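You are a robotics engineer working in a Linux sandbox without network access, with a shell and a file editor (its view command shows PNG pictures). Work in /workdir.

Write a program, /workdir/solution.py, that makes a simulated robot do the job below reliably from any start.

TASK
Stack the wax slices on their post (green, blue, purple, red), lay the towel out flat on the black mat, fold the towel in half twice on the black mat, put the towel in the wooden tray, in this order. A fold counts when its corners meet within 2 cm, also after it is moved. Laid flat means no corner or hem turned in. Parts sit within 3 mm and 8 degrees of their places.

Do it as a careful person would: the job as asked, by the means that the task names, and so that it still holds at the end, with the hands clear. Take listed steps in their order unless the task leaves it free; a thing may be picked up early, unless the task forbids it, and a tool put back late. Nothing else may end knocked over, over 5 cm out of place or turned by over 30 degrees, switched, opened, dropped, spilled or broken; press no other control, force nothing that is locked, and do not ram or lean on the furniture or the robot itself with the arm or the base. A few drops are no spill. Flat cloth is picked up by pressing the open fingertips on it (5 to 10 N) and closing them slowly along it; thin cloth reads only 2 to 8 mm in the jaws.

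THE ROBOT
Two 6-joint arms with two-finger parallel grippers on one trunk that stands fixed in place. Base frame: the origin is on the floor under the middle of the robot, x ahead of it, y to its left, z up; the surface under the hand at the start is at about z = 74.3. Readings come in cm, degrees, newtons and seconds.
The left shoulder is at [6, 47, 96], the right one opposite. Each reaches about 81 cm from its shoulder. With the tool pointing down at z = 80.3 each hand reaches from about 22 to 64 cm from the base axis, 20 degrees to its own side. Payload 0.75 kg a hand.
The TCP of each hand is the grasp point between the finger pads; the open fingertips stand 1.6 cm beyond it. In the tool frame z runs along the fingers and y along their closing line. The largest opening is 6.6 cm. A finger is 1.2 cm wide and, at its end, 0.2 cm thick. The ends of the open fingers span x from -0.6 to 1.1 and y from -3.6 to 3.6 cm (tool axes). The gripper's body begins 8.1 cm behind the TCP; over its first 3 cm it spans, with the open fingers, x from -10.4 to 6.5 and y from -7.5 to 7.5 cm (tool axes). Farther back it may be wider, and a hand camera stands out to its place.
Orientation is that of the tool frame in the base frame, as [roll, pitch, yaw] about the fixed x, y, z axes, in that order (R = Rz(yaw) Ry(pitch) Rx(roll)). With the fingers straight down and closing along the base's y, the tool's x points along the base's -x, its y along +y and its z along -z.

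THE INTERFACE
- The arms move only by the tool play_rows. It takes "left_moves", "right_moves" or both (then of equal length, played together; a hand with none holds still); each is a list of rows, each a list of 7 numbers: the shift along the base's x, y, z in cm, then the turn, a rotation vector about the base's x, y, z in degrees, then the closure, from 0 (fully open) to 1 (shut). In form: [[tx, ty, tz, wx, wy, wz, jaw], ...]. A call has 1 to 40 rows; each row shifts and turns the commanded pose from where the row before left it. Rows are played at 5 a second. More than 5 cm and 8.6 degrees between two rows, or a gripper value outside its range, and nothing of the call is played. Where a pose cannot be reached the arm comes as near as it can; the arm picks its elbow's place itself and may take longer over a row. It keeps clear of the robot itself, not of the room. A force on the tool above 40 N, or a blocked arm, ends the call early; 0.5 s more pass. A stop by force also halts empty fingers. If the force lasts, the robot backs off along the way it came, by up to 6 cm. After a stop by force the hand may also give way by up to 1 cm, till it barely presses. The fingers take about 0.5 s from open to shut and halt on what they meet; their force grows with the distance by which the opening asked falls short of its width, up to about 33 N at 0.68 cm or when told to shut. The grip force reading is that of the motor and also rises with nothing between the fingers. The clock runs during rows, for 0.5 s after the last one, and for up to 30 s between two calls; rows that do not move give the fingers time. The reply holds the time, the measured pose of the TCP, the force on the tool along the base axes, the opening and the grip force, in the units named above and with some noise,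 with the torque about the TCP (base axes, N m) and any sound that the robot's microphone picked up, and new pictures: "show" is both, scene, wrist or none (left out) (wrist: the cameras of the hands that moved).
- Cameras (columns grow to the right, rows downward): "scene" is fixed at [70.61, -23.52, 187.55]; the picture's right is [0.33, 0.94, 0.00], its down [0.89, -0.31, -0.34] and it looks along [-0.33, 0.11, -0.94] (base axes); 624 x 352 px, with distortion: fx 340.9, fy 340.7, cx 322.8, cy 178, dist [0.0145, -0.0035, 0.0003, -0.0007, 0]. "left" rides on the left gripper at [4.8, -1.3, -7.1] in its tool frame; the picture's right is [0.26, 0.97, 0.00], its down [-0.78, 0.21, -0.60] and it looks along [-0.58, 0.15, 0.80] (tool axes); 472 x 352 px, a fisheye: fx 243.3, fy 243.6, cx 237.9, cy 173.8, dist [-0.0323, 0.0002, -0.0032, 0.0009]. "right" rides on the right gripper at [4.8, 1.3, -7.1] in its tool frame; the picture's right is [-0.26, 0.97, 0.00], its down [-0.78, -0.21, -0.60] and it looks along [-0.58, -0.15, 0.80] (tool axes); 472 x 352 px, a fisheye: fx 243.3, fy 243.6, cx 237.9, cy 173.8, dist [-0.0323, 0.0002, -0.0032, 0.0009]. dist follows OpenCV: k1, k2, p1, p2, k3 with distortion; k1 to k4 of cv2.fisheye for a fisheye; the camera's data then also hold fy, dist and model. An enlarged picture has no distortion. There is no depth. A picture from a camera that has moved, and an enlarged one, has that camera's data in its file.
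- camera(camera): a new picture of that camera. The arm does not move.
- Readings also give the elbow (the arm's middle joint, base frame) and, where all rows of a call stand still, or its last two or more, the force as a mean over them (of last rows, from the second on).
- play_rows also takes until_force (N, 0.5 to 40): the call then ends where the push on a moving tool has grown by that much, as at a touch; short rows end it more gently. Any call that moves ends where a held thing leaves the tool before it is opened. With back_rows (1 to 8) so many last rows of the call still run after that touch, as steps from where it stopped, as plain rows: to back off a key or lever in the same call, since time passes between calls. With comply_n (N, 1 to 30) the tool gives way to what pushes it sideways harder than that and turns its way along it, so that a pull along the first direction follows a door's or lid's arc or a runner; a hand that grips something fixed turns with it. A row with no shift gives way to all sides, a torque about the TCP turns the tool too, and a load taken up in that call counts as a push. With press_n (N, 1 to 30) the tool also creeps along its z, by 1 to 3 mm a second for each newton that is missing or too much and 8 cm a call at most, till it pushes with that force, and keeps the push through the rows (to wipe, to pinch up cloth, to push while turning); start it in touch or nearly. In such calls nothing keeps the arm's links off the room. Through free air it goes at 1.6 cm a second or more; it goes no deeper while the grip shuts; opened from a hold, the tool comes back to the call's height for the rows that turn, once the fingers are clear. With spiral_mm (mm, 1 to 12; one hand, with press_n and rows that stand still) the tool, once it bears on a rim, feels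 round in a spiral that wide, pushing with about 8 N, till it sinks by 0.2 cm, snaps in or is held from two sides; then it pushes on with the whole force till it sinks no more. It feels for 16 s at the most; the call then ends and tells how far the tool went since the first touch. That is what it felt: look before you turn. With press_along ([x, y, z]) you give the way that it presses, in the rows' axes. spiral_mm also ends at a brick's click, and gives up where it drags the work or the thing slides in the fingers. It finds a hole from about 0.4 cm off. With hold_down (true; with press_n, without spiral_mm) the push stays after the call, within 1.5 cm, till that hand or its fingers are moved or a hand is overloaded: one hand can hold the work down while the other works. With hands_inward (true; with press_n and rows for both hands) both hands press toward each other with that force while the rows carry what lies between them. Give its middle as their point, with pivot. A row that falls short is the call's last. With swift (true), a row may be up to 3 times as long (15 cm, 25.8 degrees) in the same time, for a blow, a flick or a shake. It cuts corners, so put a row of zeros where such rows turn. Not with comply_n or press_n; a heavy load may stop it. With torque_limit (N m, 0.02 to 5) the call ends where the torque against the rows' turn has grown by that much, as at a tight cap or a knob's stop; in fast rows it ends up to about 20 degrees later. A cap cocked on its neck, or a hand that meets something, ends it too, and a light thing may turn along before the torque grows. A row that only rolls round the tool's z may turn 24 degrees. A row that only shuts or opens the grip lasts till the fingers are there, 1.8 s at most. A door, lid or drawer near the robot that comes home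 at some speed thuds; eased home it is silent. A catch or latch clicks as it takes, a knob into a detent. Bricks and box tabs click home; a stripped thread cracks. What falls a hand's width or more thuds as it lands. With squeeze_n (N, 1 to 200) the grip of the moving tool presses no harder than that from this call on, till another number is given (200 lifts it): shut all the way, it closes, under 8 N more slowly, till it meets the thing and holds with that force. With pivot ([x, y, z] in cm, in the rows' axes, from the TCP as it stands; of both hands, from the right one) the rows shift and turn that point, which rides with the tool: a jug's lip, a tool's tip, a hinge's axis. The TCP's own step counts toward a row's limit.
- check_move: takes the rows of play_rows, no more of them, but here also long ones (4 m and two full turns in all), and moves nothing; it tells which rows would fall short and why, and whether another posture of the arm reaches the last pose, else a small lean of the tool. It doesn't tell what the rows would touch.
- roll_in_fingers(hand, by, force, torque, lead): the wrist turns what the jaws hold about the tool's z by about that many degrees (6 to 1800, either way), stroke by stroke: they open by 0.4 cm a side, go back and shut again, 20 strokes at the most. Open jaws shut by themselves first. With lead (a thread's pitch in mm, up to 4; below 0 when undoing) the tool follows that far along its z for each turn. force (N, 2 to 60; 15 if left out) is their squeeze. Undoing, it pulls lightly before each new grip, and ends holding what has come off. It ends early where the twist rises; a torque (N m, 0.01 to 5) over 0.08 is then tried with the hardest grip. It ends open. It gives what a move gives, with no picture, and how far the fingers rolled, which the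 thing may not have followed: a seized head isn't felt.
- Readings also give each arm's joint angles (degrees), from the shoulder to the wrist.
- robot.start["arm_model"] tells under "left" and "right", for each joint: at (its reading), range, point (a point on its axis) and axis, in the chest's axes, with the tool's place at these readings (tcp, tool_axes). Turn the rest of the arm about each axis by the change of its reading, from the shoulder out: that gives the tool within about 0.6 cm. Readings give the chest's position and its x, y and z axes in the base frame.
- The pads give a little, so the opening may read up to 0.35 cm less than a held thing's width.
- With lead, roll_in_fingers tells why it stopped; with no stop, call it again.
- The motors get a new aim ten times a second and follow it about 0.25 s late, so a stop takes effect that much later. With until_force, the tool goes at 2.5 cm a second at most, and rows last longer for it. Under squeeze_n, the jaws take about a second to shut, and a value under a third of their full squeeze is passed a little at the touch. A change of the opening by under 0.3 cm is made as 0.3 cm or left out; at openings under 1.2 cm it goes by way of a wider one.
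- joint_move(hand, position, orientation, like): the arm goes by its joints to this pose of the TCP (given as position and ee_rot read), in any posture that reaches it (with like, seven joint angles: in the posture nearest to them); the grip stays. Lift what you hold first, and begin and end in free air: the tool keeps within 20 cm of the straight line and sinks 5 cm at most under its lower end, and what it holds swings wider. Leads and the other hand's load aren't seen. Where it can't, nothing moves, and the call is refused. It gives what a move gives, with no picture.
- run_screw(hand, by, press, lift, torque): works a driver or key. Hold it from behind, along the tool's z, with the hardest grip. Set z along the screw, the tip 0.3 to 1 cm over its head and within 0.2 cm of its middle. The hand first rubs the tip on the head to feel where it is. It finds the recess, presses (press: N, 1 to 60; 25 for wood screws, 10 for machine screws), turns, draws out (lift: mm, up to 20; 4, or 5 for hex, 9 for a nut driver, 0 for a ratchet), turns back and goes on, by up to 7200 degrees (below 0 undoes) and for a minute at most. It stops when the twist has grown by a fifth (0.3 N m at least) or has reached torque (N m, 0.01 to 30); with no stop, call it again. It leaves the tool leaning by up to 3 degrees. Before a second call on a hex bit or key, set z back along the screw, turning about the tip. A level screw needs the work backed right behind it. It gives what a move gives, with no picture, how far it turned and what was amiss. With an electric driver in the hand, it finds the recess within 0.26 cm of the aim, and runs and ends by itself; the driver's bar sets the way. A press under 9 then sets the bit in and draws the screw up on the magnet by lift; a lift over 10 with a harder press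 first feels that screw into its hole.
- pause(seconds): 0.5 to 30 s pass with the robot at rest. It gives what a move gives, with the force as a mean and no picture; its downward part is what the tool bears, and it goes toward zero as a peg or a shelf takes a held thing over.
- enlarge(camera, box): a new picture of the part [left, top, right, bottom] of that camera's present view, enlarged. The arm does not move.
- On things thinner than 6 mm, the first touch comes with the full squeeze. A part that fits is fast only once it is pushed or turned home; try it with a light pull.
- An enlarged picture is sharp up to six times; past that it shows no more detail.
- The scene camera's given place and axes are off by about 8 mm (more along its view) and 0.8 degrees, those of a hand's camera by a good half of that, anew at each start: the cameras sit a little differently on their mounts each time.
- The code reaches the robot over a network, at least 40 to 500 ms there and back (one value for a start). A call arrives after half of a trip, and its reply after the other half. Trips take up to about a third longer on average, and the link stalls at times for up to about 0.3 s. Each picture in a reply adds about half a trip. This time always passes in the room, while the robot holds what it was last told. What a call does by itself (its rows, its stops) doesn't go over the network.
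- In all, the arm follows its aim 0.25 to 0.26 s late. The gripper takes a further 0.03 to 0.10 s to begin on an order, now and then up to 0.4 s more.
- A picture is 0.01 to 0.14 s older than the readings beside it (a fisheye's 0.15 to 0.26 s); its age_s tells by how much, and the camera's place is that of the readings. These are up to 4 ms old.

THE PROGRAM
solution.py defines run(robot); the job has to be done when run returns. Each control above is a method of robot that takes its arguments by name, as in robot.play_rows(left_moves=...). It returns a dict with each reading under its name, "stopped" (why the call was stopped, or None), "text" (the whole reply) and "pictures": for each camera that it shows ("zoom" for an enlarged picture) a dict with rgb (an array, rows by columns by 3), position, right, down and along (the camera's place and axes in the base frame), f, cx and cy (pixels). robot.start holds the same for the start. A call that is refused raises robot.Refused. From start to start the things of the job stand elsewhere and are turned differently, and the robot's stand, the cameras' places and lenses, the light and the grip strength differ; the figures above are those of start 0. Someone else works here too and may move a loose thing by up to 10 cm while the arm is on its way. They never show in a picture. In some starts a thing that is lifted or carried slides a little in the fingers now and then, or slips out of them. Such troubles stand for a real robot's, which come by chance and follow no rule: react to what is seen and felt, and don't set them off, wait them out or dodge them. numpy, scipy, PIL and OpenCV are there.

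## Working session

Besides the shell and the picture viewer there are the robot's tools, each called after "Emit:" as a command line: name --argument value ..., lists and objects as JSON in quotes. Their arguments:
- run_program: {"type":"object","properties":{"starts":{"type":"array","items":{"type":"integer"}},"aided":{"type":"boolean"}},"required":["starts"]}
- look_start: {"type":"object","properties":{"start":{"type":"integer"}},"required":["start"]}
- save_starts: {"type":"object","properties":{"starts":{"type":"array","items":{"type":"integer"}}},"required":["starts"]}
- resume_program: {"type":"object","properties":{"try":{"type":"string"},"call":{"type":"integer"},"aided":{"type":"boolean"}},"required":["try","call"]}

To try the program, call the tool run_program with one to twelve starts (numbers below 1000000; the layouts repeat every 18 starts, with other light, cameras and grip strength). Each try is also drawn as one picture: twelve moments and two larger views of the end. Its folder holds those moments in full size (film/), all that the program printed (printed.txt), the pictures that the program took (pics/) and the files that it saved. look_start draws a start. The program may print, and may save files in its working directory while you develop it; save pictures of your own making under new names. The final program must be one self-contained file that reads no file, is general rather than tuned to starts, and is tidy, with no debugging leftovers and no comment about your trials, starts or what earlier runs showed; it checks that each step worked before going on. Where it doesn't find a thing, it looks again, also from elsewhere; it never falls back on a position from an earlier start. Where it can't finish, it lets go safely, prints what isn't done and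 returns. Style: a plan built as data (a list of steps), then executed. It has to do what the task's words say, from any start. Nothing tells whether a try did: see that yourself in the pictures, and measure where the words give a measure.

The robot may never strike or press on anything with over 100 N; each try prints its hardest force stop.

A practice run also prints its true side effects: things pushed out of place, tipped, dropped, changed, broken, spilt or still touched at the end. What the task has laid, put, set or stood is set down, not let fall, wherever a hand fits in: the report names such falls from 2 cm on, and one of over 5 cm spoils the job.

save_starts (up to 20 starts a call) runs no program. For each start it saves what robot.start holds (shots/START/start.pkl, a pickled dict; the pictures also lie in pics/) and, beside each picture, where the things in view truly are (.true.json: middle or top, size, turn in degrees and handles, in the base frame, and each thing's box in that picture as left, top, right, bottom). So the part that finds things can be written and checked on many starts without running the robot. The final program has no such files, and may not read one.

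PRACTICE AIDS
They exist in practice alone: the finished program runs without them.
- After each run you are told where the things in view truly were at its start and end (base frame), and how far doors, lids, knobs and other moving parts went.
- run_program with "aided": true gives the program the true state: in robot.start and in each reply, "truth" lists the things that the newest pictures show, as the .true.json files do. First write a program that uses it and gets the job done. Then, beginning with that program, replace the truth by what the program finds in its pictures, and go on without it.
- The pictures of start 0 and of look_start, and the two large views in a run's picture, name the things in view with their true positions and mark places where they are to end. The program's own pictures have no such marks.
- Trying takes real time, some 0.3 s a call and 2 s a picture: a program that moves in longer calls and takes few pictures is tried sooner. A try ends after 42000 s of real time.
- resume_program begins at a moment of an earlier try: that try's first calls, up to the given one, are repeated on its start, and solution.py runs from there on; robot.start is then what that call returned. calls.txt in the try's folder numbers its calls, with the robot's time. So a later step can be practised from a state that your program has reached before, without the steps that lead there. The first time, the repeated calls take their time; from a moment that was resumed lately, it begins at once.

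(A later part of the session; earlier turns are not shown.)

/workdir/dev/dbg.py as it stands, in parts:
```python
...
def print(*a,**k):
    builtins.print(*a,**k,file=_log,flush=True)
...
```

Emit:
run_program --starts '[144,145,146,147,148,149,150,151,152,153,154,155]' --aided false

```text
start 144: the program ran to its end; ended at 3452 s after 1812 calls; force stops 0; side effects: none; picture: runs/038_start144/film.png
truly, at the start (base frame, cm): stepped ring post middle [26.9, 22.3, 78.7], turned 158.0 degrees; wax ring slice middle [36.7, 22.1, 74.6], turned -35.0 degrees; wax ring slice middle [36.1, 31.9, 74.6], turned -65.0 degrees; wax ring slice middle [40.1, 39.3, 74.6], turned 171.0 degrees; wax ring slice middle [28.0, 38.2, 74.6], turned -97.0 degrees; towel middle [58.0, 34.2, 76.0], its own corners [[52.7, 45.3, 78.3], [48.8, 29.0, 79.6], [64.9, 23.2, 78.2], [69.0, 41.7, 74.7]], 38% lying open; black mat top [48.5, -5.0, 74.3], turned -90.0 degrees; wooden tray top [48.5, -46.0, 74.5], turned -98.0 degrees; washing tub middle [58.2, 34.2, 76.5], turned -101.0 degrees
truly, at the end (base frame, cm): stepped ring post middle [27.1, 21.9, 78.7], turned 159.0 degrees; wax ring slice middle [27.1, 22.0, 76.1], turned -63.0 degrees; wax ring slice middle [27.0, 22.0, 77.9], turned -95.0 degrees; wax ring slice middle [27.0, 22.0, 79.7], turned 134.0 degrees; wax ring slice middle [27.1, 21.9, 81.5], turned -126.0 degrees; towel middle [45.4, -47.1, 75.7], its own corners [[39.4, -38.1, 74.8], [39.5, -37.9, 75.6], [39.4, -37.8, 76.2], [39.6, -38.6, 76.9]], 27% lying open; black mat top [48.5, -5.0, 74.3], turned -90.0 degrees; wooden tray top [48.4, -46.9, 74.5], turned -97.0 degrees; wooden tray middle [48.4, -46.9, 75.2], turned -97.0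 degrees; red tape gun middle [44.9, 78.5, 76.9], turned 10.0 degrees
tray
Done: lay the towel out flat
The corners at the left hand are 0.5 cm apart (0 hidden).
The corners at the right hand are 1.4 cm apart (0 hidden).
Done: fold the towel once
The corners at the left hand are 1.8 cm apart (0 hidden).
Not yet: fold the towel again
Done: lay the towel out flat
The corners at the left hand are 0.7 cm apart (0 hidden).
The corners at the right hand are 1.1 cm apart (0 hidden).
Done: fold the towel once
The corners at the left hand are 1.6 cm apart (0 hidden).
Done: fold the towel again
The corners at the right hand are 2.5 cm apart (0 hidden).
Not yet: put the towel in the tray
Done: lay the towel out flat
The corners at the left hand are 0.0 cm apart (1 hidden).
The corners at the right hand are 1.3 cm apart (0 hidden).
Done: fold the towel once
Not yet: fold the towel again
The corners at the left hand are 0.6 cm apart (0 hidden).
The corners at the right hand are 1.2 cm apart (0 hidden).
The corners at the left hand are 1.1 cm apart (2 hidden).
Done: fold the towel again
The corners at the right hand are 2.1 cm apart (1 hidden).
Not yet: put the towel in the tray
Done: lay the towel out flat
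The corners at the left hand are 1.2 cm apart (0 hidden).
The corners at the right hand are 1.5 cm apart (0 hidden).
Done: fold the towel once
The corners at the left hand are 1.2 cm apart (1 hidden).
Done: fold the towel again
The corners at the right hand are 1.8 cm apart (1 hidden).
Not yet: put the towel in the tray
Done: lay the towel out flat
The corners at the left hand are 1.2 cm apart (0 hidden).
The corners at the right hand are 0.8 cm apart (0 hidden).
Done: fold the towel once
The corners at the left hand are 2.5 cm apart (0 hidden).
Not yet: fold the towel again
Done: lay the towel out flat
The corners at the left hand are 0.6 cm apart (0 hidden).
The corners at the right hand are 0.9 cm apart (0 hidden).
Done: fold the towel once
Not yet: fold the towel again
The corners at the left hand are 1.1 cm apart (0 hidden).
The corners at the right hand are 0.0 cm apart (1 hidden).
The corners at the left hand are 2.4 cm apart (0 hidden).
Not yet: fold the towel again
Done: lay the towel out flat
The corners at the left hand are 1.2 cm apart (0 hidden).
The corners at the right hand are 1.7 cm apart (0 hidden).
Done: fold the towel once
The corners at the left hand are 1.3 cm apart (1 hidden).
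Done: fold the towel again
The corners at the right hand are 0.9 cm apart (1 hidden).
Done: put the towel in the tray
All steps are done.

start 145: the program ran to its end; ended at 979 s after 515 calls; force stops 2, the hardest at 40 N; side effects: none; picture: runs/038_start145/film.png
truly, at the start (base frame, cm): stepped ring post middle [40.6, 28.2, 78.7], turned 93.0 degrees; wax ring slice middle [38.7, 52.4, 74.6], turned 159.0 degrees; wax ring slice middle [34.0, 38.8, 74.6], turned -140.0 degrees; wax ring slice middle [35.9, 46.5, 74.6], turned 55.0 degrees; wax ring slice middle [42.6, 42.0, 74.6], turned 164.0 degrees; towel middle [65.2, 38.6, 76.0], its own corners [[54.7, 45.0, 78.3], [60.4, 29.2, 79.6], [77.0, 33.1, 78.2], [70.4, 50.8, 74.7]], 38% lying open; black mat top [53.5, 0.0, 74.3], turned -90.0 degrees; wooden tray top [47.7, -40.9, 74.5], turned -100.0 degrees; washing tub middle [65.4, 38.7, 76.5], turned -68.0 degrees
truly, at the end (base frame, cm): stepped ring post middle [47.4, 27.2, 78.7], turned 95.0 degrees; wax ring slice middle [47.4, 27.2, 76.1], turned 126.0 degrees; wax ring slice middle [47.4, 27.3, 77.9], turned -150.0 degrees; wax ring slice middle [47.4, 27.3, 79.7], turned 31.0 degrees; wax ring slice middle [47.4, 27.2, 81.5], turned 139.0 degrees; towel middle [45.4, -42.5, 75.9], its own corners [[39.5, -34.1, 75.4], [39.4, -33.5, 74.8], [38.7, -34.5, 76.4], [39.8, -33.3, 75.8]], 28% lying open; black mat top [53.5, 0.0, 74.3], turned -90.0 degrees; wooden tray top [47.5, -41.6, 74.5], turned -100.0 degrees; wooden tray middle [47.5, -41.6, 75.2], turned -100.0 degrees; red tape gun middle [49.9, 83.5, 76.9], turned 10.0 degrees
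Done: find the black mat
Done: find the tray, the post and the towel
Done: stack the green slice
Done: stack the blue slice
Done: stack the purple slice
Done: stack the red slice
Done: lay the towel out flat
The corners at the left hand are 1.4 cm apart (0 hidden).
The corners at the right hand are 2.0 cm apart (0 hidden).
Not yet: fold the towel once
Done: lay the towel out flat
The corners at the left hand are 0.8 cm apart (0 hidden).
The corners at the right hand are 1.0 cm apart (0 hidden).
Done: fold the towel once
The corners at the left hand are 1.6 cm apart (1 hidden).
Done: fold the towel again
The corners at the right hand are 1.7 cm apart (1 hidden).
Done: put the towel in the tray
All steps are done.

start 146: the program ran to its end; ended at 1447 s after 800 calls; force stops 0; side effects: none; picture: runs/038_start146/film.png
truly, at the start (base frame, cm): stepped ring post middle [38.9, 26.3, 78.7], turned 0.0 degrees; wax ring slice middle [45.3, 42.4, 74.6], turned 171.0 degrees; wax ring slice middle [39.1, 48.8, 74.6], turned 129.0 degrees; wax ring slice middle [30.4, 25.7, 74.6], turned -126.0 degrees; wax ring slice middle [39.8, 34.8, 74.6], turned 164.0 degrees; towel middle [62.5, 30.8, 76.0], its own corners [[55.5, 40.9, 78.3], [54.2, 24.2, 79.6], [70.9, 20.9, 78.2], [72.3, 39.8, 74.7]], 38% lying open; black mat top [53.5, -5.0, 74.3], turned -90.0 degrees; wooden tray top [50.4, -45.8, 74.5], turned -95.0 degrees
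truly, at the end (base frame, cm): stepped ring post middle [38.6, 26.5, 78.7], turned 0.0 degrees; wax ring slice middle [38.6, 26.5, 76.1], turned 146.0 degrees; wax ring slice middle [38.5, 26.5, 77.9], turned 96.0 degrees; wax ring slice middle [38.6, 26.5, 79.7], turned 17.0 degrees; wax ring slice middle [38.5, 26.5, 81.5], turned 62.0 degrees; towel middle [47.9, -46.2, 75.7], its own corners [[41.1, -38.0, 77.0], [42.2, -37.3, 76.0], [41.1, -37.7, 75.4], [41.1, -37.8, 74.8]], 27% lying open; black mat top [53.5, -5.0, 74.3], turned -90.0 degrees; wooden tray top [50.4, -46.4, 74.5], turned -95.0 degrees; wooden tray middle [50.4, -46.4, 75.2], turned -95.0 degrees; red tape gun middle [49.9, 78.5, 76.9], turned 10.0 degrees
Done: find the black mat
Done: find the tray, the post and the towel
Done: stack the green slice
Done: stack the blue slice
Done: stack the purple slice
Done: stack the red slice
Done: lay the towel out flat
The corners at the left hand are 0.0 cm apart (1 hidden).
The corners at the right hand are 0.9 cm apart (0 hidden).
Done: fold the towel once
The corners at the left hand are 2.0 cm apart (1 hidden).
Not yet: fold the towel again
Done: lay the towel out flat
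The corners at the left hand are 0.3 cm apart (0 hidden).
The corners at the right hand are 1.3 cm apart (0 hidden).
Done: fold the towel once
The corners at the left hand are 1.6 cm apart (1 hidden).
Done: fold the towel again
The corners at the right hand are 2.0 cm apart (1 hidden).
Not yet: put the towel in the tray
Done: lay the towel out flat
The corners at the left hand are 0.3 cm apart (0 hidden).
The corners at the right hand are 1.3 cm apart (0 hidden).
Done: fold the towel once
The corners at the left hand are 1.0 cm apart (1 hidden).
Done: fold the towel again
The corners at the right hand are 1.3 cm apart (1 hidden).
Done: put the towel in the tray
All steps are done.

start 147: the program ran to its end; ended at 1052 s after 545 calls; force stops 0; side effects: none; picture: runs/038_start147/film.png
truly, at the start (base frame, cm): stepped ring post middle [32.0, 20.3, 78.7], turned -123.0 degrees; wax ring slice middle [38.8, 35.0, 74.6], turned -143.0 degrees; wax ring slice middle [27.4, 40.7, 74.6], turned -116.0 degrees; wax ring slice middle [30.6, 34.8, 74.6], turned -62.0 degrees; wax ring slice middle [34.6, 29.0, 74.6], turned 113.0 degrees; towel middle [55.2, 28.1, 76.0], its own corners [[49.0, 38.7, 78.3], [46.4, 22.2, 79.6], [62.8, 17.6, 78.2], [65.6, 36.4, 74.7]], 38% lying open; black mat top [48.5, -10.0, 74.3], turned -90.0 degrees; wooden tray top [40.7, -48.4, 74.5], turned -76.0 degrees; washing tub middle [55.4, 28.1, 76.5], turned -97.0 degrees; red tape gun middle [44.9, 73.5, 76.9], turned 10.0 degrees
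truly, at the end (base frame, cm): stepped ring post middle [32.2, 20.1, 78.7], turned -124.0 degrees; wax ring slice middle [32.2, 20.1, 76.1], turned -169.0 degrees; wax ring slice middle [32.2, 20.1, 77.9], turned -149.0 degrees; wax ring slice middle [32.2, 20.1, 79.7], turned -87.0 degrees; wax ring slice middle [32.2, 20.1, 81.5], turned 65.0 degrees; towel middle [42.8, -48.5, 75.7], its own corners [[34.7, -41.6, 74.8], [35.0, -41.6, 75.4], [35.1, -40.3, 75.7], [35.0, -41.6, 76.8]], 28% lying open; black mat top [48.5, -10.0, 74.3], turned -90.0 degrees; wooden tray top [40.8, -48.6, 74.5], turned -76.0 degrees; wooden tray middle [40.8, -48.6, 75.2], turned -76.0 degrees; red tape gun middle [44.9, 73.5, 76.9], turned 10.0 degrees
truly, parts that move: white carton right wall turns from 90 (shut) to 0 (open) degrees: 2 at the start, 2 to 2 on the way, 2 at the end
Done: find the black mat
Done: find the tray, the post and the towel
Done: stack the green slice
Done: stack the blue slice
Done: stack the purple slice
Not yet: stack the red slice
Done: stack the red slice
Done: lay the towel out flat
The corners at the left hand are 1.3 cm apart (0 hidden).
The corners at the right hand are 1.2 cm apart (0 hidden).
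Done: fold the towel once
The corners at the left hand are 2.7 cm apart (0 hidden).
Not yet: fold the towel again
Done: lay the towel out flat
The corners at the left hand are 0.3 cm apart (0 hidden).
The corners at the right hand are 1.2 cm apart (0 hidden).
Done: fold the towel once
The corners at the left hand are 1.1 cm apart (2 hidden).
Done: fold the towel again
The corners at the right hand are 1.4 cm apart (1 hidden).
Done: put the towel in the tray
All steps are done.

start 148: the program ran to its end; ended at 1174 s after 646 calls; force stops 0; side effects: none; picture: runs/038_start148/film.png
truly, at the start (base frame, cm): stepped ring post middle [40.0, 40.4, 78.7], turned -20.0 degrees; wax ring slice middle [43.8, 26.2, 74.6], turned 172.0 degrees; wax ring slice middle [38.8, 30.9, 74.6], turned 81.0 degrees; wax ring slice middle [45.0, 51.4, 74.6], turned 156.0 degrees; wax ring slice middle [36.3, 51.6, 74.6], turned -17.0 degrees; towel middle [61.9, 37.8, 76.0], its own corners [[57.5, 49.3, 78.3], [52.3, 33.4, 79.6], [67.8, 26.2, 78.2], [73.5, 44.3, 74.7]], 38% lying open; black mat top [53.5, 0.0, 74.3], turned -90.0 degrees; wooden tray top [46.9, -40.7, 74.5], turned -82.0 degrees; washing tub middle [62.1, 37.8, 76.5], turned -106.0 degrees
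truly, at the end (base frame, cm): stepped ring post middle [39.9, 40.5, 78.7], turned -20.0 degrees; wax ring slice middle [39.9, 40.5, 76.1], turned 158.0 degrees; wax ring slice middle [39.9, 40.5, 77.9], turned 96.0 degrees; wax ring slice middle [39.8, 40.5, 79.7], turned 138.0 degrees; wax ring slice middle [39.9, 40.5, 81.5], turned -36.0 degrees; towel middle [45.3, -41.5, 75.8], its own corners [[37.8, -33.9, 76.6], [38.0, -33.2, 75.8], [37.5, -34.2, 75.4], [38.4, -34.3, 74.8]], 27% lying open; black mat top [53.5, 0.0, 74.3], turned -90.0 degrees; wooden tray top [47.0, -41.0, 74.5], turned -82.0 degrees; wooden tray middle [47.0, -41.0, 75.2], turned -82.0 degrees; red tape gun middle [49.9, 83.5, 76.9], turned 10.0 degrees
Done: find the black mat
Done: find the tray, the post and the towel
Done: stack the green slice
Done: stack the blue slice
Done: stack the purple slice
Done: stack the red slice
Done: lay the towel out flat
The corners at the left hand are 0.0 cm apart (1 hidden).
The corners at the right hand are 1.1 cm apart (0 hidden).
Done: fold the towel once
The corners at the left hand are 2.3 cm apart (1 hidden).
Not yet: fold the towel again
Done: lay the towel out flat
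The corners at the left hand are 1.1 cm apart (1 hidden).
The corners at the right hand are 2.0 cm apart (0 hidden).
Not yet: fold the towel once
Done: lay the towel out flat
The corners at the left hand are 0.8 cm apart (1 hidden).
The corners at the right hand are 1.4 cm apart (0 hidden).
Done: fold the towel once
The corners at the left hand are 1.5 cm apart (1 hidden).
Done: fold the towel again
The corners at the right hand are 1.2 cm apart (1 hidden).
Done: put the towel in the tray
All steps are done.

start 149: the program ran to its end; ended at 1202 s after 657 calls; force stops 0; side effects: none; picture: runs/038_start149/film.png
truly, at the start (base frame, cm): stepped ring post middle [41.0, 26.3, 78.7], turned -98.0 degrees; wax ring slice middle [41.2, 39.4, 74.6], turned 124.0 degrees; wax ring slice middle [35.3, 46.8, 74.6], turned -45.0 degrees; wax ring slice middle [32.5, 24.0, 74.6], turned -74.0 degrees; wax ring slice middle [34.5, 34.7, 74.6], turned -5.0 degrees; towel middle [61.3, 33.6, 76.0], its own corners [[53.0, 42.6, 78.3], [54.1, 25.9, 79.6], [71.1, 25.0, 78.2], [69.7, 43.9, 74.7]], 38% lying open; black mat top [53.5, -5.0, 74.3], turned -90.0 degrees; wooden tray top [45.5, -45.2, 74.5], turned -105.0 degrees; washing tub middle [61.5, 33.6, 76.5], turned -84.0 degrees; red tape gun middle [49.9, 78.5, 76.9], turned 10.0 degrees
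truly, at the end (base frame, cm): stepped ring post middle [41.3, 26.3, 78.7], turned -97.0 degrees; wax ring slice middle [41.3, 26.3, 76.1], turned 105.0 degrees; wax ring slice middle [41.3, 26.3, 77.9], turned -76.0 degrees; wax ring slice middle [41.2, 26.3, 79.7], turned 42.0 degrees; wax ring slice middle [41.3, 26.3, 81.5], turned 39.0 degrees; towel middle [43.1, -46.1, 75.8], its own corners [[38.5, -35.9, 76.1], [38.1, -37.2, 76.7], [38.3, -36.6, 74.8], [37.9, -36.7, 75.3]], 27% lying open; black mat top [53.5, -5.0, 74.3], turned -90.0 degrees; wooden tray top [45.3, -45.8, 74.5], turned -105.0 degrees; wooden tray middle [45.3, -45.8, 75.2], turned -105.0 degrees; red tape gun middle [49.9, 78.5, 76.9], turned 10.0 degrees
Done: find the black mat
Done: find the tray, the post and the towel
Done: stack the green slice
Done: stack the blue slice
Done: stack the purple slice
Not yet: stack the red slice
Done: stack the red slice
Done: lay the towel out flat
The corners at the left hand are 0.0 cm apart (1 hidden).
The corners at the right hand are 1.6 cm apart (0 hidden).
Done: fold the towel once
The corners at the left hand are 2.5 cm apart (1 hidden).
Not yet: fold the towel again
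Done: lay the towel out flat
The corners at the left hand are 0.9 cm apart (1 hidden).
The corners at the right hand are 2.6 cm apart (0 hidden).
Not yet: fold the towel once
Done: lay the towel out flat
The corners at the left hand are 0.3 cm apart (0 hidden).
The corners at the right hand are 2.4 cm apart (0 hidden).
Not yet: fold the towel once
Done: lay the towel out flat
The corners at the left hand are 1.1 cm apart (1 hidden).
The corners at the right hand are 1.7 cm apart (0 hidden).
Done: fold the towel once
The corners at the left hand are 1.1 cm apart (0 hidden).
Done: fold the towel again
The corners at the right hand are 1.3 cm apart (0 hidden).
Done: put the towel in the tray
All steps are done.

start 150: the program ran to its end; ended at 443 s after 306 calls; force stops 0; side effects: none; picture: runs/038_start150/film.png
truly, at the start (base frame, cm): stepped ring post middle [34.8, 27.1, 78.7], turned -86.0 degrees; wax ring slice middle [38.7, 43.4, 74.6], turned 118.0 degrees; wax ring slice middle [30.4, 45.9, 74.6], turned -50.0 degrees; wax ring slice middle [38.3, 37.3, 74.6], turned 42.0 degrees; wax ring slice middle [26.5, 22.1, 74.6], turned 29.0 degrees; towel middle [54.8, 32.9, 76.0], its own corners [[47.0, 42.4, 78.3], [47.1, 25.6, 79.6], [64.0, 23.7, 78.2], [63.8, 42.7, 74.7]], 38% lying open; black mat top [48.5, -5.0, 74.3], turned -90.0 degrees; wooden tray top [46.3, -43.2, 74.5], turned -86.0 degrees; washing tub middle [55.0, 32.9, 76.5], turned -88.0 degrees; red tape gun middle [44.9, 78.5, 76.9], turned 10.0 degrees
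truly, at the end (base frame, cm): stepped ring post middle [34.9, 27.1, 78.7], turned -87.0 degrees; wax ring slice middle [34.9, 27.1, 76.1], turned 99.0 degrees; wax ring slice middle [34.9, 27.1, 77.9], turned -80.0 degrees; wax ring slice middle [34.9, 27.1, 79.7], turned 24.0 degrees; wax ring slice middle [34.9, 27.1, 81.5], turned 44.0 degrees; towel middle [43.5, -45.0, 75.8], its own corners [[36.0, -37.1, 74.8], [36.2, -37.1, 75.4], [36.5, -35.9, 75.9], [36.9, -37.2, 76.6]], 27% lying open; black mat top [48.5, -5.0, 74.3], turned -90.0 degrees; wooden tray top [46.3, -43.7, 74.5], turned -86.0 degrees; wooden tray middle [46.3, -43.7, 75.2], turned -86.0 degrees; red tape gun middle [44.9, 78.5, 76.9], turned 10.0 degrees
Done: find the black mat
Done: find the tray, the post and the towel
Done: stack the green slice
Done: stack the blue slice
Done: stack the purple slice
Done: stack the red slice
Done: lay the towel out flat
The corners at the left hand are 0.0 cm apart (1 hidden).
The corners at the right hand are 1.3 cm apart (0 hidden).
Done: fold the towel once
The corners at the left hand are 0.9 cm apart (1 hidden).
Done: fold the towel again
The corners at the right hand are 1.4 cm apart (1 hidden).
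Done: put the towel in the tray
All steps are done.

start 151: the program ran to its end; ended at 6810 s after 3419 calls; force stops 1, the hardest at 40 N; side effects: none; picture: runs/038_start151/film.png
truly, at the start (base frame, cm): stepped ring post middle [28.7, 19.1, 78.7], turned -78.0 degrees; wax ring slice middle [34.4, 41.5, 74.6], turned 149.0 degrees; wax ring slice middle [37.3, 30.6, 74.6], turned -170.0 degrees; wax ring slice middle [31.5, 33.7, 74.6], turned -9.0 degrees; wax ring slice middle [39.7, 22.0, 74.6], turned -68.0 degrees; towel middle [56.2, 27.8, 76.0], its own corners [[50.4, 38.6, 78.3], [47.3, 22.2, 79.6], [63.5, 17.1, 78.2], [66.9, 35.7, 74.7]], 38% lying open; black mat top [48.5, -10.0, 74.3], turned -90.0 degrees; wooden tray top [53.3, -49.6, 74.5], turned -71.0 degrees; washing tub middle [56.4, 27.8, 76.5], turned -99.0 degrees
truly, at the end (base frame, cm): stepped ring post middle [28.6, 19.0, 78.7], turned -78.0 degrees; wax ring slice middle [28.6, 19.0, 76.1], turned 113.0 degrees; wax ring slice middle [28.6, 19.0, 77.9], turned 165.0 degrees; wax ring slice middle [28.6, 19.0, 79.7], turned -35.0 degrees; wax ring slice middle [28.6, 19.0, 81.5], turned -114.0 degrees; towel middle [36.4, -11.5, 75.0], its own corners [[33.2, 5.5, 77.6], [31.4, 6.3, 75.1], [29.1, -28.2, 74.6], [28.8, -28.6, 75.1]], 49% lying open; black mat top [48.5, -10.0, 74.3], turned -90.0 degrees; wooden tray top [53.8, -50.7, 74.5], turned -71.0 degrees; red tape gun middle [44.9, 73.5, 76.9], turned 10.0 degrees; wooden tray middle [53.8, -50.7, 75.2], turned -71.0 degrees
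truly, parts that move: white carton right bottom flap turns from 90 (shut) to 0 (open) degrees: -0 at the start, -0 to -0 on the way, -0 at the end; white carton right wall turns from 90 (shut) to 0 (open) degrees: 2 at the start, 2 to 2 on the way, 2 at the end; white carton back bottom flap turns from 90 (shut) to 0 (open) degrees: 0 at the start, 0 to 0 on the way, 0 at the end
).
The corners at the right hand are 2.2 cm apart (0 hidden).
Not yet: fold the towel once
Done: lay the towel out flat
The corners at the left hand are 1.5 cm apart (1 hidden).
The corners at the right hand are 3.8 cm apart (0 hidden).
Not yet: fold the towel once
Done: lay the towel out flat
The corners at the left hand are 1.1 cm apart (1 hidden).
The corners at the right hand are 2.6 cm apart (0 hidden).
Not yet: fold the towel once
Done: lay the towel out flat
The corners at the left hand are 0.5 cm apart (0 hidden).
The corners at the right hand are 3.4 cm apart (0 hidden).
Not yet: fold the towel once
Done: lay the towel out flat
The corners at the left hand are 0.9 cm apart (1 hidden).
The corners at the right hand are 2.7 cm apart (0 hidden).
Not yet: fold the towel once
Done: lay the towel out flat
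The corners at the left hand are 2.0 cm apart (0 hidden).
The corners at the right hand are 2.0 cm apart (0 hidden).
Not yet: fold the towel once
Done: lay the towel out flat
The corners at the left hand are 1.7 cm apart (0 hidden).
The corners at the right hand are 1.8 cm apart (0 hidden).
Done: fold the towel once
Not yet: fold the towel again
The corners at the left hand are 1.7 cm apart (0 hidden).
The corners at the right hand are 2.3 cm apart (0 hidden).
Not yet: lay the towel out flat
Done: lay the towel out flat
The corners at the left hand are 0.6 cm apart (0 hidden).
The corners at the right hand are 1.1 cm apart (0 hidden).
Done: fold the towel once
Not yet: fold the towel again
The corners at the left hand are 0.6 cm apart (0 hidden).
The corners at the right hand are 1.4 cm apart (0 hidden).
The corners at the left hand are 2.2 cm apart (0 hidden).
Not yet: fold the towel again
Done: lay the towel out flat
The corners at the left hand are 1.2 cm apart (0 hidden).
The corners at the right hand are 3.6 cm apart (0 hidden).
Not yet: fold the towel once
Not yet: lay the towel out flat
Done: lay the towel out flat
The corners at the left hand are 1.6 cm apart (0 hidden).
The corners at the right hand are 1.5 cm apart (0 hidden).
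Done: fold the towel once
Not yet: fold the towel again
The corners at the left hand are 1.7 cm apart (0 hidden).
The corners at the right hand are 0.9 cm apart (0 hidden).
Not yet: fold the towel again
The corners at the left hand are 2.0 cm apart (0 hidden).
The corners at the right hand are 0.0 cm apart (1 hidden).
Not done: lay the towel out flat, fold the towel once, fold the towel again, put the towel in the tray

start 152: the program ran to its end; ended at 776 s after 479 calls; force stops 0; side effects: none; picture: runs/038_start152/film.png
truly, at the start (base frame, cm): stepped ring post middle [34.1, 28.8, 78.7], turned -85.0 degrees; wax ring slice middle [28.9, 42.5, 74.6], turned 179.0 degrees; wax ring slice middle [38.4, 51.4, 74.6], turned 84.0 degrees; wax ring slice middle [34.6, 40.7, 74.6], turned -142.0 degrees; wax ring slice middle [30.6, 50.2, 74.6], turned 107.0 degrees; towel middle [54.2, 36.4, 76.0], its own corners [[45.7, 45.3, 78.3], [47.1, 28.6, 79.6], [64.2, 28.0, 78.2], [62.4, 46.9, 74.7]], 38% lying open; black mat top [48.5, 0.0, 74.3], turned -90.0 degrees; wooden tray top [43.8, -38.3, 74.5], turned -90.0 degrees; washing tub middle [54.4, 36.4, 76.5], turned -83.0 degrees
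truly, at the end (base frame, cm): stepped ring post middle [34.9, 28.5, 78.7], turned -89.0 degrees; wax ring slice middle [34.9, 28.5, 76.1], turned 155.0 degrees; wax ring slice middle [34.9, 28.5, 77.9], turned 56.0 degrees; wax ring slice middle [34.9, 28.4, 79.7], turned -166.0 degrees; wax ring slice middle [34.9, 28.5, 81.5], turned 71.0 degrees; towel middle [41.7, -37.6, 75.7], its own corners [[34.0, -29.9, 76.8], [35.4, -28.8, 75.5], [34.7, -29.9, 75.4], [34.3, -30.0, 74.8]], 27% lying open; black mat top [48.5, 0.0, 74.3], turned -90.0 degrees; wooden tray top [43.8, -38.5, 74.5], turned -90.0 degrees; wooden tray middle [43.8, -38.5, 75.2], turned -90.0 degrees; red tape gun middle [44.9, 83.5, 76.9], turned 10.0 degrees; washing tub middle [54.4, 36.4, 76.5], turned -83.0 degrees
Done: find the black mat
Done: find the tray, the post and the towel
Done: stack the green slice
Done: stack the blue slice
Done: stack the purple slice
Done: stack the red slice
Done: lay the towel out flat
The corners at the left hand are 1.3 cm apart (0 hidden).
The corners at the right hand are 1.4 cm apart (0 hidden).
Done: fold the towel once
Not yet: fold the towel again
The corners at the left hand are 1.6 cm apart (0 hidden).
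The corners at the right hand are 0.6 cm apart (0 hidden).
The corners at the left hand are 3.1 cm apart (1 hidden).
Not yet: fold the towel again
Done: lay the towel out flat
The corners at the left hand are 0.0 cm apart (1 hidden).
The corners at the right hand are 1.9 cm apart (0 hidden).
Done: fold the towel once
The corners at the left hand are 1.2 cm apart (1 hidden).
Done: fold the towel again
The corners at the right hand are 1.7 cm apart (1 hidden).
Done: put the towel in the tray
All steps are done.

start 153: the program ran to its end; ended at 2740 s after 1457 calls; force stops 0; side effects: none; picture: runs/038_start153/film.png
truly, at the start (base frame, cm): stepped ring post middle [30.8, 18.9, 78.7], turned -132.0 degrees; wax ring slice middle [38.1, 30.1, 74.6], turned -156.0 degrees; wax ring slice middle [30.9, 28.8, 74.6], turned 58.0 degrees; wax ring slice middle [34.5, 39.4, 74.6], turned 14.0 degrees; wax ring slice middle [27.7, 34.8, 74.6], turned 117.0 degrees; towel middle [55.3, 30.0, 76.0], its own corners [[49.2, 40.7, 78.3], [46.4, 24.2, 79.6], [62.8, 19.4, 78.2], [65.8, 38.1, 74.7]], 38% lying open; black mat top [48.5, -10.0, 74.3], turned -90.0 degrees; wooden tray top [46.7, -50.5, 74.5], turned -104.0 degrees; washing tub middle [55.5, 30.0, 76.5], turned -98.0 degrees; red tape gun middle [44.9, 73.5, 76.9], turned 10.0 degrees
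truly, at the end (base frame, cm): stepped ring post middle [30.9, 18.5, 78.7], turned -132.0 degrees; wax ring slice middle [30.9, 18.5, 76.1], turned 180.0 degrees; wax ring slice middle [30.9, 18.5, 77.9], turned 30.0 degrees; wax ring slice middle [30.9, 18.5, 79.7], turned -23.0 degrees; wax ring slice middle [30.9, 18.5, 81.5], turned 96.0 degrees; towel middle [43.7, -50.1, 75.8], its own corners [[37.8, -41.5, 77.3], [38.1, -40.7, 76.0], [37.6, -41.1, 75.4], [37.9, -41.4, 74.8]], 27% lying open; black mat top [48.5, -10.0, 74.3], turned -90.0 degrees; wooden tray top [46.6, -50.8, 74.5], turned -104.0 degrees; wooden tray middle [46.6, -50.8, 75.2], turned -104.0 degrees; red tape gun middle [44.9, 73.5, 76.9], turned 10.0 degrees
truly, parts that move: white carton right wall turns from 90 (shut) to 0 (open) degrees: 2 at the start, 2 to 2 on the way, 2 at the end; white carton right bottom flap turns from 90 (shut) to 0 (open) degrees: -0 at the start, -0 to -0 on the way, -0 at the end
Done: find the black mat
Done: find the tray, the post and the towel
Done: stack the green slice
Done: stack the blue slice
Done: stack the purple slice
Done: stack the red slice
Done: lay the towel out flat
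The corners at the left hand are 0.3 cm apart (0 hidden).
The corners at the right hand are 2.4 cm apart (0 hidden).
Not yet: fold the towel once
Done: lay the towel out flat
Not yet: fold the towel once
Done: lay the towel out flat
The corners at the left hand are 2.4 cm apart (1 hidden).
The corners at the right hand are 4.2 cm apart (0 hidden).
Not yet: fold the towel once
Done: lay the towel out flat
The corners at the left hand are 0.6 cm apart (1 hidden).
The corners at the right hand are 2.0 cm apart (0 hidden).
Not yet: fold the towel once
Done: lay the towel out flat
The corners at the left hand are 1.3 cm apart (0 hidden).
The corners at the right hand are 2.1 cm apart (0 hidden).
Not yet: fold the towel once
Done: lay the towel out flat
The corners at the left hand are 0.0 cm apart (1 hidden).
The corners at the right hand are 2.6 cm apart (0 hidden).
Not yet: fold the towel once
Done: lay the towel out flat
The corners at the left hand are 1.2 cm apart (0 hidden).
The corners at the right hand are 1.1 cm apart (0 hidden).
Done: fold the towel once
The corners at the left hand are 1.8 cm apart (1 hidden).
Not yet: fold the towel again
Done: lay the towel out flat
The corners at the left hand are 0.7 cm apart (0 hidden).
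The corners at the right hand are 1.2 cm apart (0 hidden).
Done: fold the towel once
The corners at the left hand are 1.8 cm apart (1 hidden).
Not yet: fold the towel again
Done: lay the towel out flat
The corners at the left hand are 0.3 cm apart (0 hidden).
The corners at the right hand are 1.5 cm apart (0 hidden).
Done: fold the towel once
The corners at the left hand are 2.3 cm apart (0 hidden).
Not yet: fold the towel again
Done: lay the towel out flat
The corners at the left hand are 0.6 cm apart (1 hidden).
The corners at the right hand are 1.4 cm apart (0 hidden).
Done: fold the towel once
The corners at the left hand are 1.0 cm apart (0 hidden).
Done: fold the towel again
The corners at the right hand are 0.9 cm apart (0 hidden).
Done: put the towel in the tray
All steps are done.

start 154: the program ran to its end; ended at 1859 s after 972 calls; force stops 1, the hardest at 43 N; side effects: none; picture: runs/038_start154/film.png
truly, at the start (base frame, cm): stepped ring post middle [29.3, 25.4, 78.7], turned -85.0 degrees; wax ring slice middle [38.6, 33.2, 74.6], turned 136.0 degrees; wax ring slice middle [34.9, 17.5, 74.6], turned -54.0 degrees; wax ring slice middle [29.0, 41.6, 74.6], turned 6.0 degrees; wax ring slice middle [29.2, 33.3, 74.6], turned -96.0 degrees; towel middle [55.5, 30.4, 76.0], its own corners [[51.7, 42.1, 78.3], [45.6, 26.5, 79.6], [60.7, 18.5, 78.2], [67.4, 36.2, 74.7]], 38% lying open; black mat top [48.5, -10.0, 74.3], turned -90.0 degrees; wooden tray top [40.3, -49.1, 74.5], turned -82.0 degrees; washing tub middle [55.6, 30.3, 76.5], turned -109.0 degrees; red tape gun middle [44.9, 73.5, 76.9], turned 10.0 degrees
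truly, at the end (base frame, cm): stepped ring post middle [29.4, 25.5, 78.7], turned -85.0 degrees; wax ring slice middle [29.4, 25.5, 76.1], turned 120.0 degrees; wax ring slice middle [29.4, 25.5, 77.9], turned -57.0 degrees; wax ring slice middle [29.3, 25.5, 79.7], turned -25.0 degrees; wax ring slice middle [29.4, 25.4, 81.5], turned 132.0 degrees; towel middle [41.9, -49.3, 75.7], its own corners [[34.2, -42.4, 76.5], [34.0, -41.9, 75.9], [33.6, -42.3, 75.3], [33.3, -42.5, 74.8]], 26% lying open; black mat top [48.5, -10.0, 74.3], turned -90.0 degrees; wooden tray top [40.5, -49.7, 74.5], turned -83.0 degrees; wooden tray middle [40.5, -49.7, 75.2], turned -83.0 degrees; red tape gun middle [44.9, 73.5, 76.9], turned 10.0 degrees
truly, parts that move: white carton right bottom flap turns from 90 (shut) to 0 (open) degrees: -0 at the start, -0 to -0 on the way, -0 at the end
Done: find the black mat
Done: find the tray, the post and the towel
Done: stack the green slice
Done: stack the blue slice
Done: stack the purple slice
Done: stack the red slice
Done: lay the towel out flat
The corners at the left hand are 0.0 cm apart (1 hidden).
The corners at the right hand are 2.3 cm apart (0 hidden).
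Not yet: fold the towel once
Done: lay the towel out flat
The corners at the left hand are 0.8 cm apart (1 hidden).
The corners at the right hand are 0.9 cm apart (0 hidden).
Done: fold the towel once
Not yet: fold the towel again
The corners at the left hand are 1.3 cm apart (0 hidden).
The corners at the right hand are 0.4 cm apart (0 hidden).
The corners at the left hand are 3.3 cm apart (0 hidden).
Not yet: fold the towel again
Done: lay the towel out flat
The corners at the left hand are 1.7 cm apart (0 hidden).
The corners at the right hand are 1.3 cm apart (0 hidden).
Done: fold the towel once
The corners at the left hand are 1.7 cm apart (0 hidden).
Done: fold the towel again
The corners at the right hand are 2.4 cm apart (0 hidden).
Not yet: put the towel in the tray
Done: lay the towel out flat
The corners at the left hand are 0.0 cm apart (1 hidden).
The corners at the right hand are 1.3 cm apart (0 hidden).
Done: fold the towel once
The corners at the left hand are 1.7 cm apart (2 hidden).
Not yet: fold the towel again
Done: lay the towel out flat
The corners at the left hand are 0.0 cm apart (1 hidden).
The corners at the right hand are 1.4 cm apart (0 hidden).
Done: fold the towel once
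The corners at the left hand are 1.6 cm apart (1 hidden).
Done: fold the towel again
The corners at the right hand are 1.0 cm apart (0 hidden).
Done: put the towel in the tray
All steps are done.

start 155: the program ran to its end; ended at 1288 s after 722 calls; force stops 1, the hardest at 40 N; side effects: none; picture: runs/038_start155/film.png
truly, at the start (base frame, cm): stepped ring post middle [45.0, 28.4, 78.7], turned -83.0 degrees; wax ring slice middle [49.3, 47.6, 74.6], turned 131.0 degrees; wax ring slice middle [41.1, 38.4, 74.6], turned 164.0 degrees; wax ring slice middle [38.9, 48.8, 74.6], turned 139.0 degrees; wax ring slice middle [46.8, 40.9, 74.6], turned -125.0 degrees; towel middle [67.8, 37.3, 76.0], its own corners [[59.1, 45.9, 78.3], [60.8, 29.3, 79.6], [77.9, 29.1, 78.2], [75.7, 47.9, 74.7]], 38% lying open; black mat top [58.5, 0.0, 74.3], turned -90.0 degrees; wooden tray top [56.5, -41.0, 74.5], turned -77.0 degrees; washing tub middle [68.0, 37.3, 76.5], turned -82.0 degrees
truly, at the end (base frame, cm): stepped ring post middle [45.7, 28.0, 78.7], turned -83.0 degrees; wax ring slice middle [45.7, 28.0, 76.1], turned 109.0 degrees; wax ring slice middle [45.7, 28.0, 77.9], turned 151.0 degrees; wax ring slice middle [45.7, 28.0, 79.7], turned 111.0 degrees; wax ring slice middle [45.7, 28.0, 81.5], turned -141.0 degrees; towel middle [54.3, -42.4, 75.8], its own corners [[46.1, -35.8, 74.8], [46.1, -35.4, 75.4], [46.4, -35.3, 76.1], [45.6, -35.8, 77.3]], 27% lying open; black mat top [58.5, 0.0, 74.3], turned -90.0 degrees; wooden tray top [56.6, -41.2, 74.5], turned -77.0 degrees; wooden tray middle [56.6, -41.2, 75.2], turned -77.0 degrees; red tape gun middle [54.9, 83.5, 76.9], turned 10.0 degrees
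Done: find the black mat
Done: find the tray, the post and the towel
Done: stack the green slice
Done: stack the blue slice
Done: stack the purple slice
Done: stack the red slice
Not yet: lay the towel out flat
Done: lay the towel out flat
The corners at the left hand are 0.9 cm apart (0 hidden).
The corners at the right hand are 2.2 cm apart (0 hidden).
Not yet: fold the towel once
Done: lay the towel out flat
The corners at the left hand are 0.7 cm apart (0 hidden).
The corners at the right hand are 1.6 cm apart (0 hidden).
Done: fold the towel once
The corners at the left hand are 0.9 cm apart (1 hidden).
Done: fold the towel again
The corners at the right hand are 1.0 cm apart (0 hidden).
Done: put the towel in the tray
All steps are done.
```

```bash
cd /workdir; cmp solution.py dev/final_025.py && echo same; cat > /tmp/g.py <<'E'
import numpy as np, itertools
C={144:[[39.4,-38.1,74.8],[39.5,-37.9,75.6],[39.4,-37.8,76.2],[39.6,-38.6,76.9]],
145:[[39.5,-34.1,75.4],[39.4,-33.5,74.8],[38.7,-34.5,76.4],[39.8,-33.3,75.8]],
146:[[41.1,-38.0,77.0],[42.2,-37.3,76.0],[41.1,-37.7,75.4],[41.1,-37.8,74.8]],
147:[[34.7,-41.6,74.8],[35.0,-41.6,75.4],[35.1,-40.3,75.7],[35.0,-41.6,76.8]],
148:[[37.8,-33.9,76.6],[38.0,-33.2,75.8],[37.5,-34.2,75.4],[38.4,-34.3,74.8]],
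149:[[38.5,-35.9,76.1],[38.1,-37.2,76.7],[38.3,-36.6,74.8],[37.9,-36.7,75.3]],
150:[[36.0,-37.1,74.8],[36.2,-37.1,75.4],[36.5,-35.9,75.9],[36.9,-37.2,76.6]],
152:[[34.0,-29.9,76.8],[35.4,-28.8,75.5],[34.7,-29.9,75.4],[34.3,-30.0,74.8]],
153:[[37.8,-41.5,77.3],[38.1,-40.7,76.0],[37.6,-41.1,75.4],[37.9,-41.4,74.8]],
154:[[34.2,-42.4,76.5],[34.0,-41.9,75.9],[33.6,-42.3,75.3],[33.3,-42.5,74.8]],
155:[[46.1,-35.8,74.8],[46.1,-35.4,75.4],[46.4,-35.3,76.1],[45.6,-35.8,77.3]]}
for k,c in C.items():
    c=np.array(c)
    print(k, round(max(np.linalg.norm((a-b)[:2]) for a,b in itertools.combinations(c,2)),2), round(max(np.linalg.norm((a-b)) for a,b in itertools.combinations(c,2)),2))
E
python3 /tmp/g.py; cat runs/038_start151/printed.txt; ls runs/038_start151; ls runs/038_start151/pics | wc -l
```

```text
same
144 0.82 2.17
145 1.63 2.01
146 1.3 2.21
147 1.36 2.02
148 1.17 1.94
149 1.36 2.0
150 1.36 2.01
152 1.78 2.2
153 0.85 2.5
154 0.92 1.93
155 0.94 2.55
Done: find the black mat
Done: find the tray, the post and the towel
Done: stack the green slice
Done: stack the blue slice
Done: stack the purple slice
Done: stack the red slice
Done: lay the towel out flat
The corners at the left hand are 1.2 cm apart (0 hidden).
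The corners at the right hand are 0.9 cm apart (0 hidden).
Done: fold the towel once
The corners at the left hand are 2.8 cm apart (0 hidden).
Not yet: fold the towel again
Done: lay the towel out flat
The corners at the left hand are 0.6 cm apart (0 hidden).
The corners at the right hand are 1.5 cm apart (0 hidden).
Done: fold the towel once
The corners at the left hand are 1.6 cm apart (1 hidden).
Done: fold the towel again
The corners at the right hand are 2.3 cm apart (0 hidden).
Not yet: put the towel in the tray
Done: lay the towel out flat
The corners at the left hand are 1.1 cm apart (1 hidden).
The corners at the right hand are 1.9 cm apart (0 hidden).
Not yet: fold the towel once
Done: lay the towel out flat
The corners at the left hand are 0.8 cm apart (1 hidden).
The corners at the right hand are 1.6 cm apart (0 hidden).
Done: fold the towel once
The corners at the left hand are 1.6 cm apart (0 hidden).
Done: fold the towel again
The corners at the right hand are 2.0 cm apart (0 hidden).
Not yet: put the towel in the tray
Done: lay the towel out flat
The corners at the left hand are 1.0 cm apart (0 hidden).
The corners at the right hand are 1.4 cm apart (0 hidden).
Done: fold the towel once
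Not yet: fold the towel again
The corners at the left hand are 1.0 cm apart (0 hidden).
The corners at the right hand are 1.2 cm apart (0 hidden).
The corners at the left hand are 3.8 cm apart (0 hidden).
Not yet: fold the towel again
Done: lay the towel out flat
The corners at the left hand are 0.7 cm apart (1 hidden).
The corners at the right hand are 1.4 cm apart (0 hidden).
Done: fold the towel once
The corners at the left hand are 1.4 cm apart (1 hidden).
Done: fold the towel again
The corners at the right hand are 1.8 cm apart (1 hidden).
Not yet: put the towel in the tray
Done: lay the towel out flat
The corners at the left hand are 1.0 cm apart (0 hidden).
The corners at the right hand are 1.6 cm apart (0 hidden).
Done: fold the towel once
The corners at the left hand are 3.3 cm apart (0 hidden).
Not yet: fold the towel again
Done: lay the towel out flat
The corners at the left hand are 0.4 cm apart (0 hidden).
The corners at the right hand are 1.3 cm apart (0 hidden).
Done: fold the towel once
The corners at the left hand are 1.7 cm apart (2 hidden).
Not yet: fold the towel again
Done: lay the towel out flat
The corners at the left hand are 0.5 cm apart (0 hidden).
The corners at the right hand are 1.6 cm apart (0 hidden).
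Done: fold the towel once
The corners at the left hand are 2.7 cm apart (2 hidden).
Not yet: fold the towel again
Done: lay the towel out flat
The corners at the left hand are 1.3 cm apart (0 hidden).
The corners at the right hand are 1.8 cm apart (0 hidden).
Done: fold the towel once
The corners at the left hand are 1.2 cm apart (0 hidden).
Done: fold the towel again
The corners at the right hand are 2.0 cm apart (1 hidden).
Not yet: put the towel in the tray
Done: lay the towel out flat
The corners at the left hand are 1.0 cm apart (0 hidden).
The corners at the right hand are 2.2 cm apart (0 hidden).
Not yet: fold the towel once
Done: lay the towel out flat
The corners at the left hand are 1.5 cm apart (1 hidden).
The corners at the right hand are 3.8 cm apart (0 hidden).
Not yet: fold the towel once
Done: lay the towel out flat
The corners at the left hand are 1.1 cm apart (1 hidden).
The corners at the right hand are 2.6 cm apart (0 hidden).
Not yet: fold the towel once
Done: lay the towel out flat
The corners at the left hand are 0.5 cm apart (0 hidden).
The corners at the right hand are 3.4 cm apart (0 hidden).
Not yet: fold the towel once
Done: lay the towel out flat
The corners at the left hand are 0.9 cm apart (1 hidden).
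The corners at the right hand are 2.7 cm apart (0 hidden).
Not yet: fold the towel once
Done: lay the towel out flat
The corners at the left hand are 2.0 cm apart (0 hidden).
The corners at the right hand are 2.0 cm apart (0 hidden).
Not yet: fold the towel once
Done: lay the towel out flat
The corners at the left hand are 1.7 cm apart (0 hidden).
The corners at the right hand are 1.8 cm apart (0 hidden).
Done: fold the towel once
Not yet: fold the towel again
The corners at the left hand are 1.7 cm apart (0 hidden).
The corners at the right hand are 2.3 cm apart (0 hidden).
Not yet: lay the towel out flat
Done: lay the towel out flat
The corners at the left hand are 0.6 cm apart (0 hidden).
The corners at the right hand are 1.1 cm apart (0 hidden).
Done: fold the towel once
Not yet: fold the towel again
The corners at the left hand are 0.6 cm apart (0 hidden).
The corners at the right hand are 1.4 cm apart (0 hidden).
The corners at the left hand are 2.2 cm apart (0 hidden).
Not yet: fold the towel again
Done: lay the towel out flat
The corners at the left hand are 1.2 cm apart (0 hidden).
The corners at the right hand are 3.6 cm apart (0 hidden).
Not yet: fold the towel once
Not yet: lay the towel out flat
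Done: lay the towel out flat
The corners at the left hand are 1.6 cm apart (0 hidden).
The corners at the right hand are 1.5 cm apart (0 hidden).
Done: fold the towel once
Not yet: fold the towel again
The corners at the left hand are 1.7 cm apart (0 hidden).
The corners at the right hand are 0.9 cm apart (0 hidden).
Not yet: fold the towel again
The corners at the left hand are 2.0 cm apart (0 hidden).
The corners at the right hand are 0.0 cm apart (1 hidden).
Not done: lay the towel out flat, fold the towel once, fold the towel again, put the towel in the tray
calls.txt
film
film.png
pics
printed.txt
solution.py
2274
```

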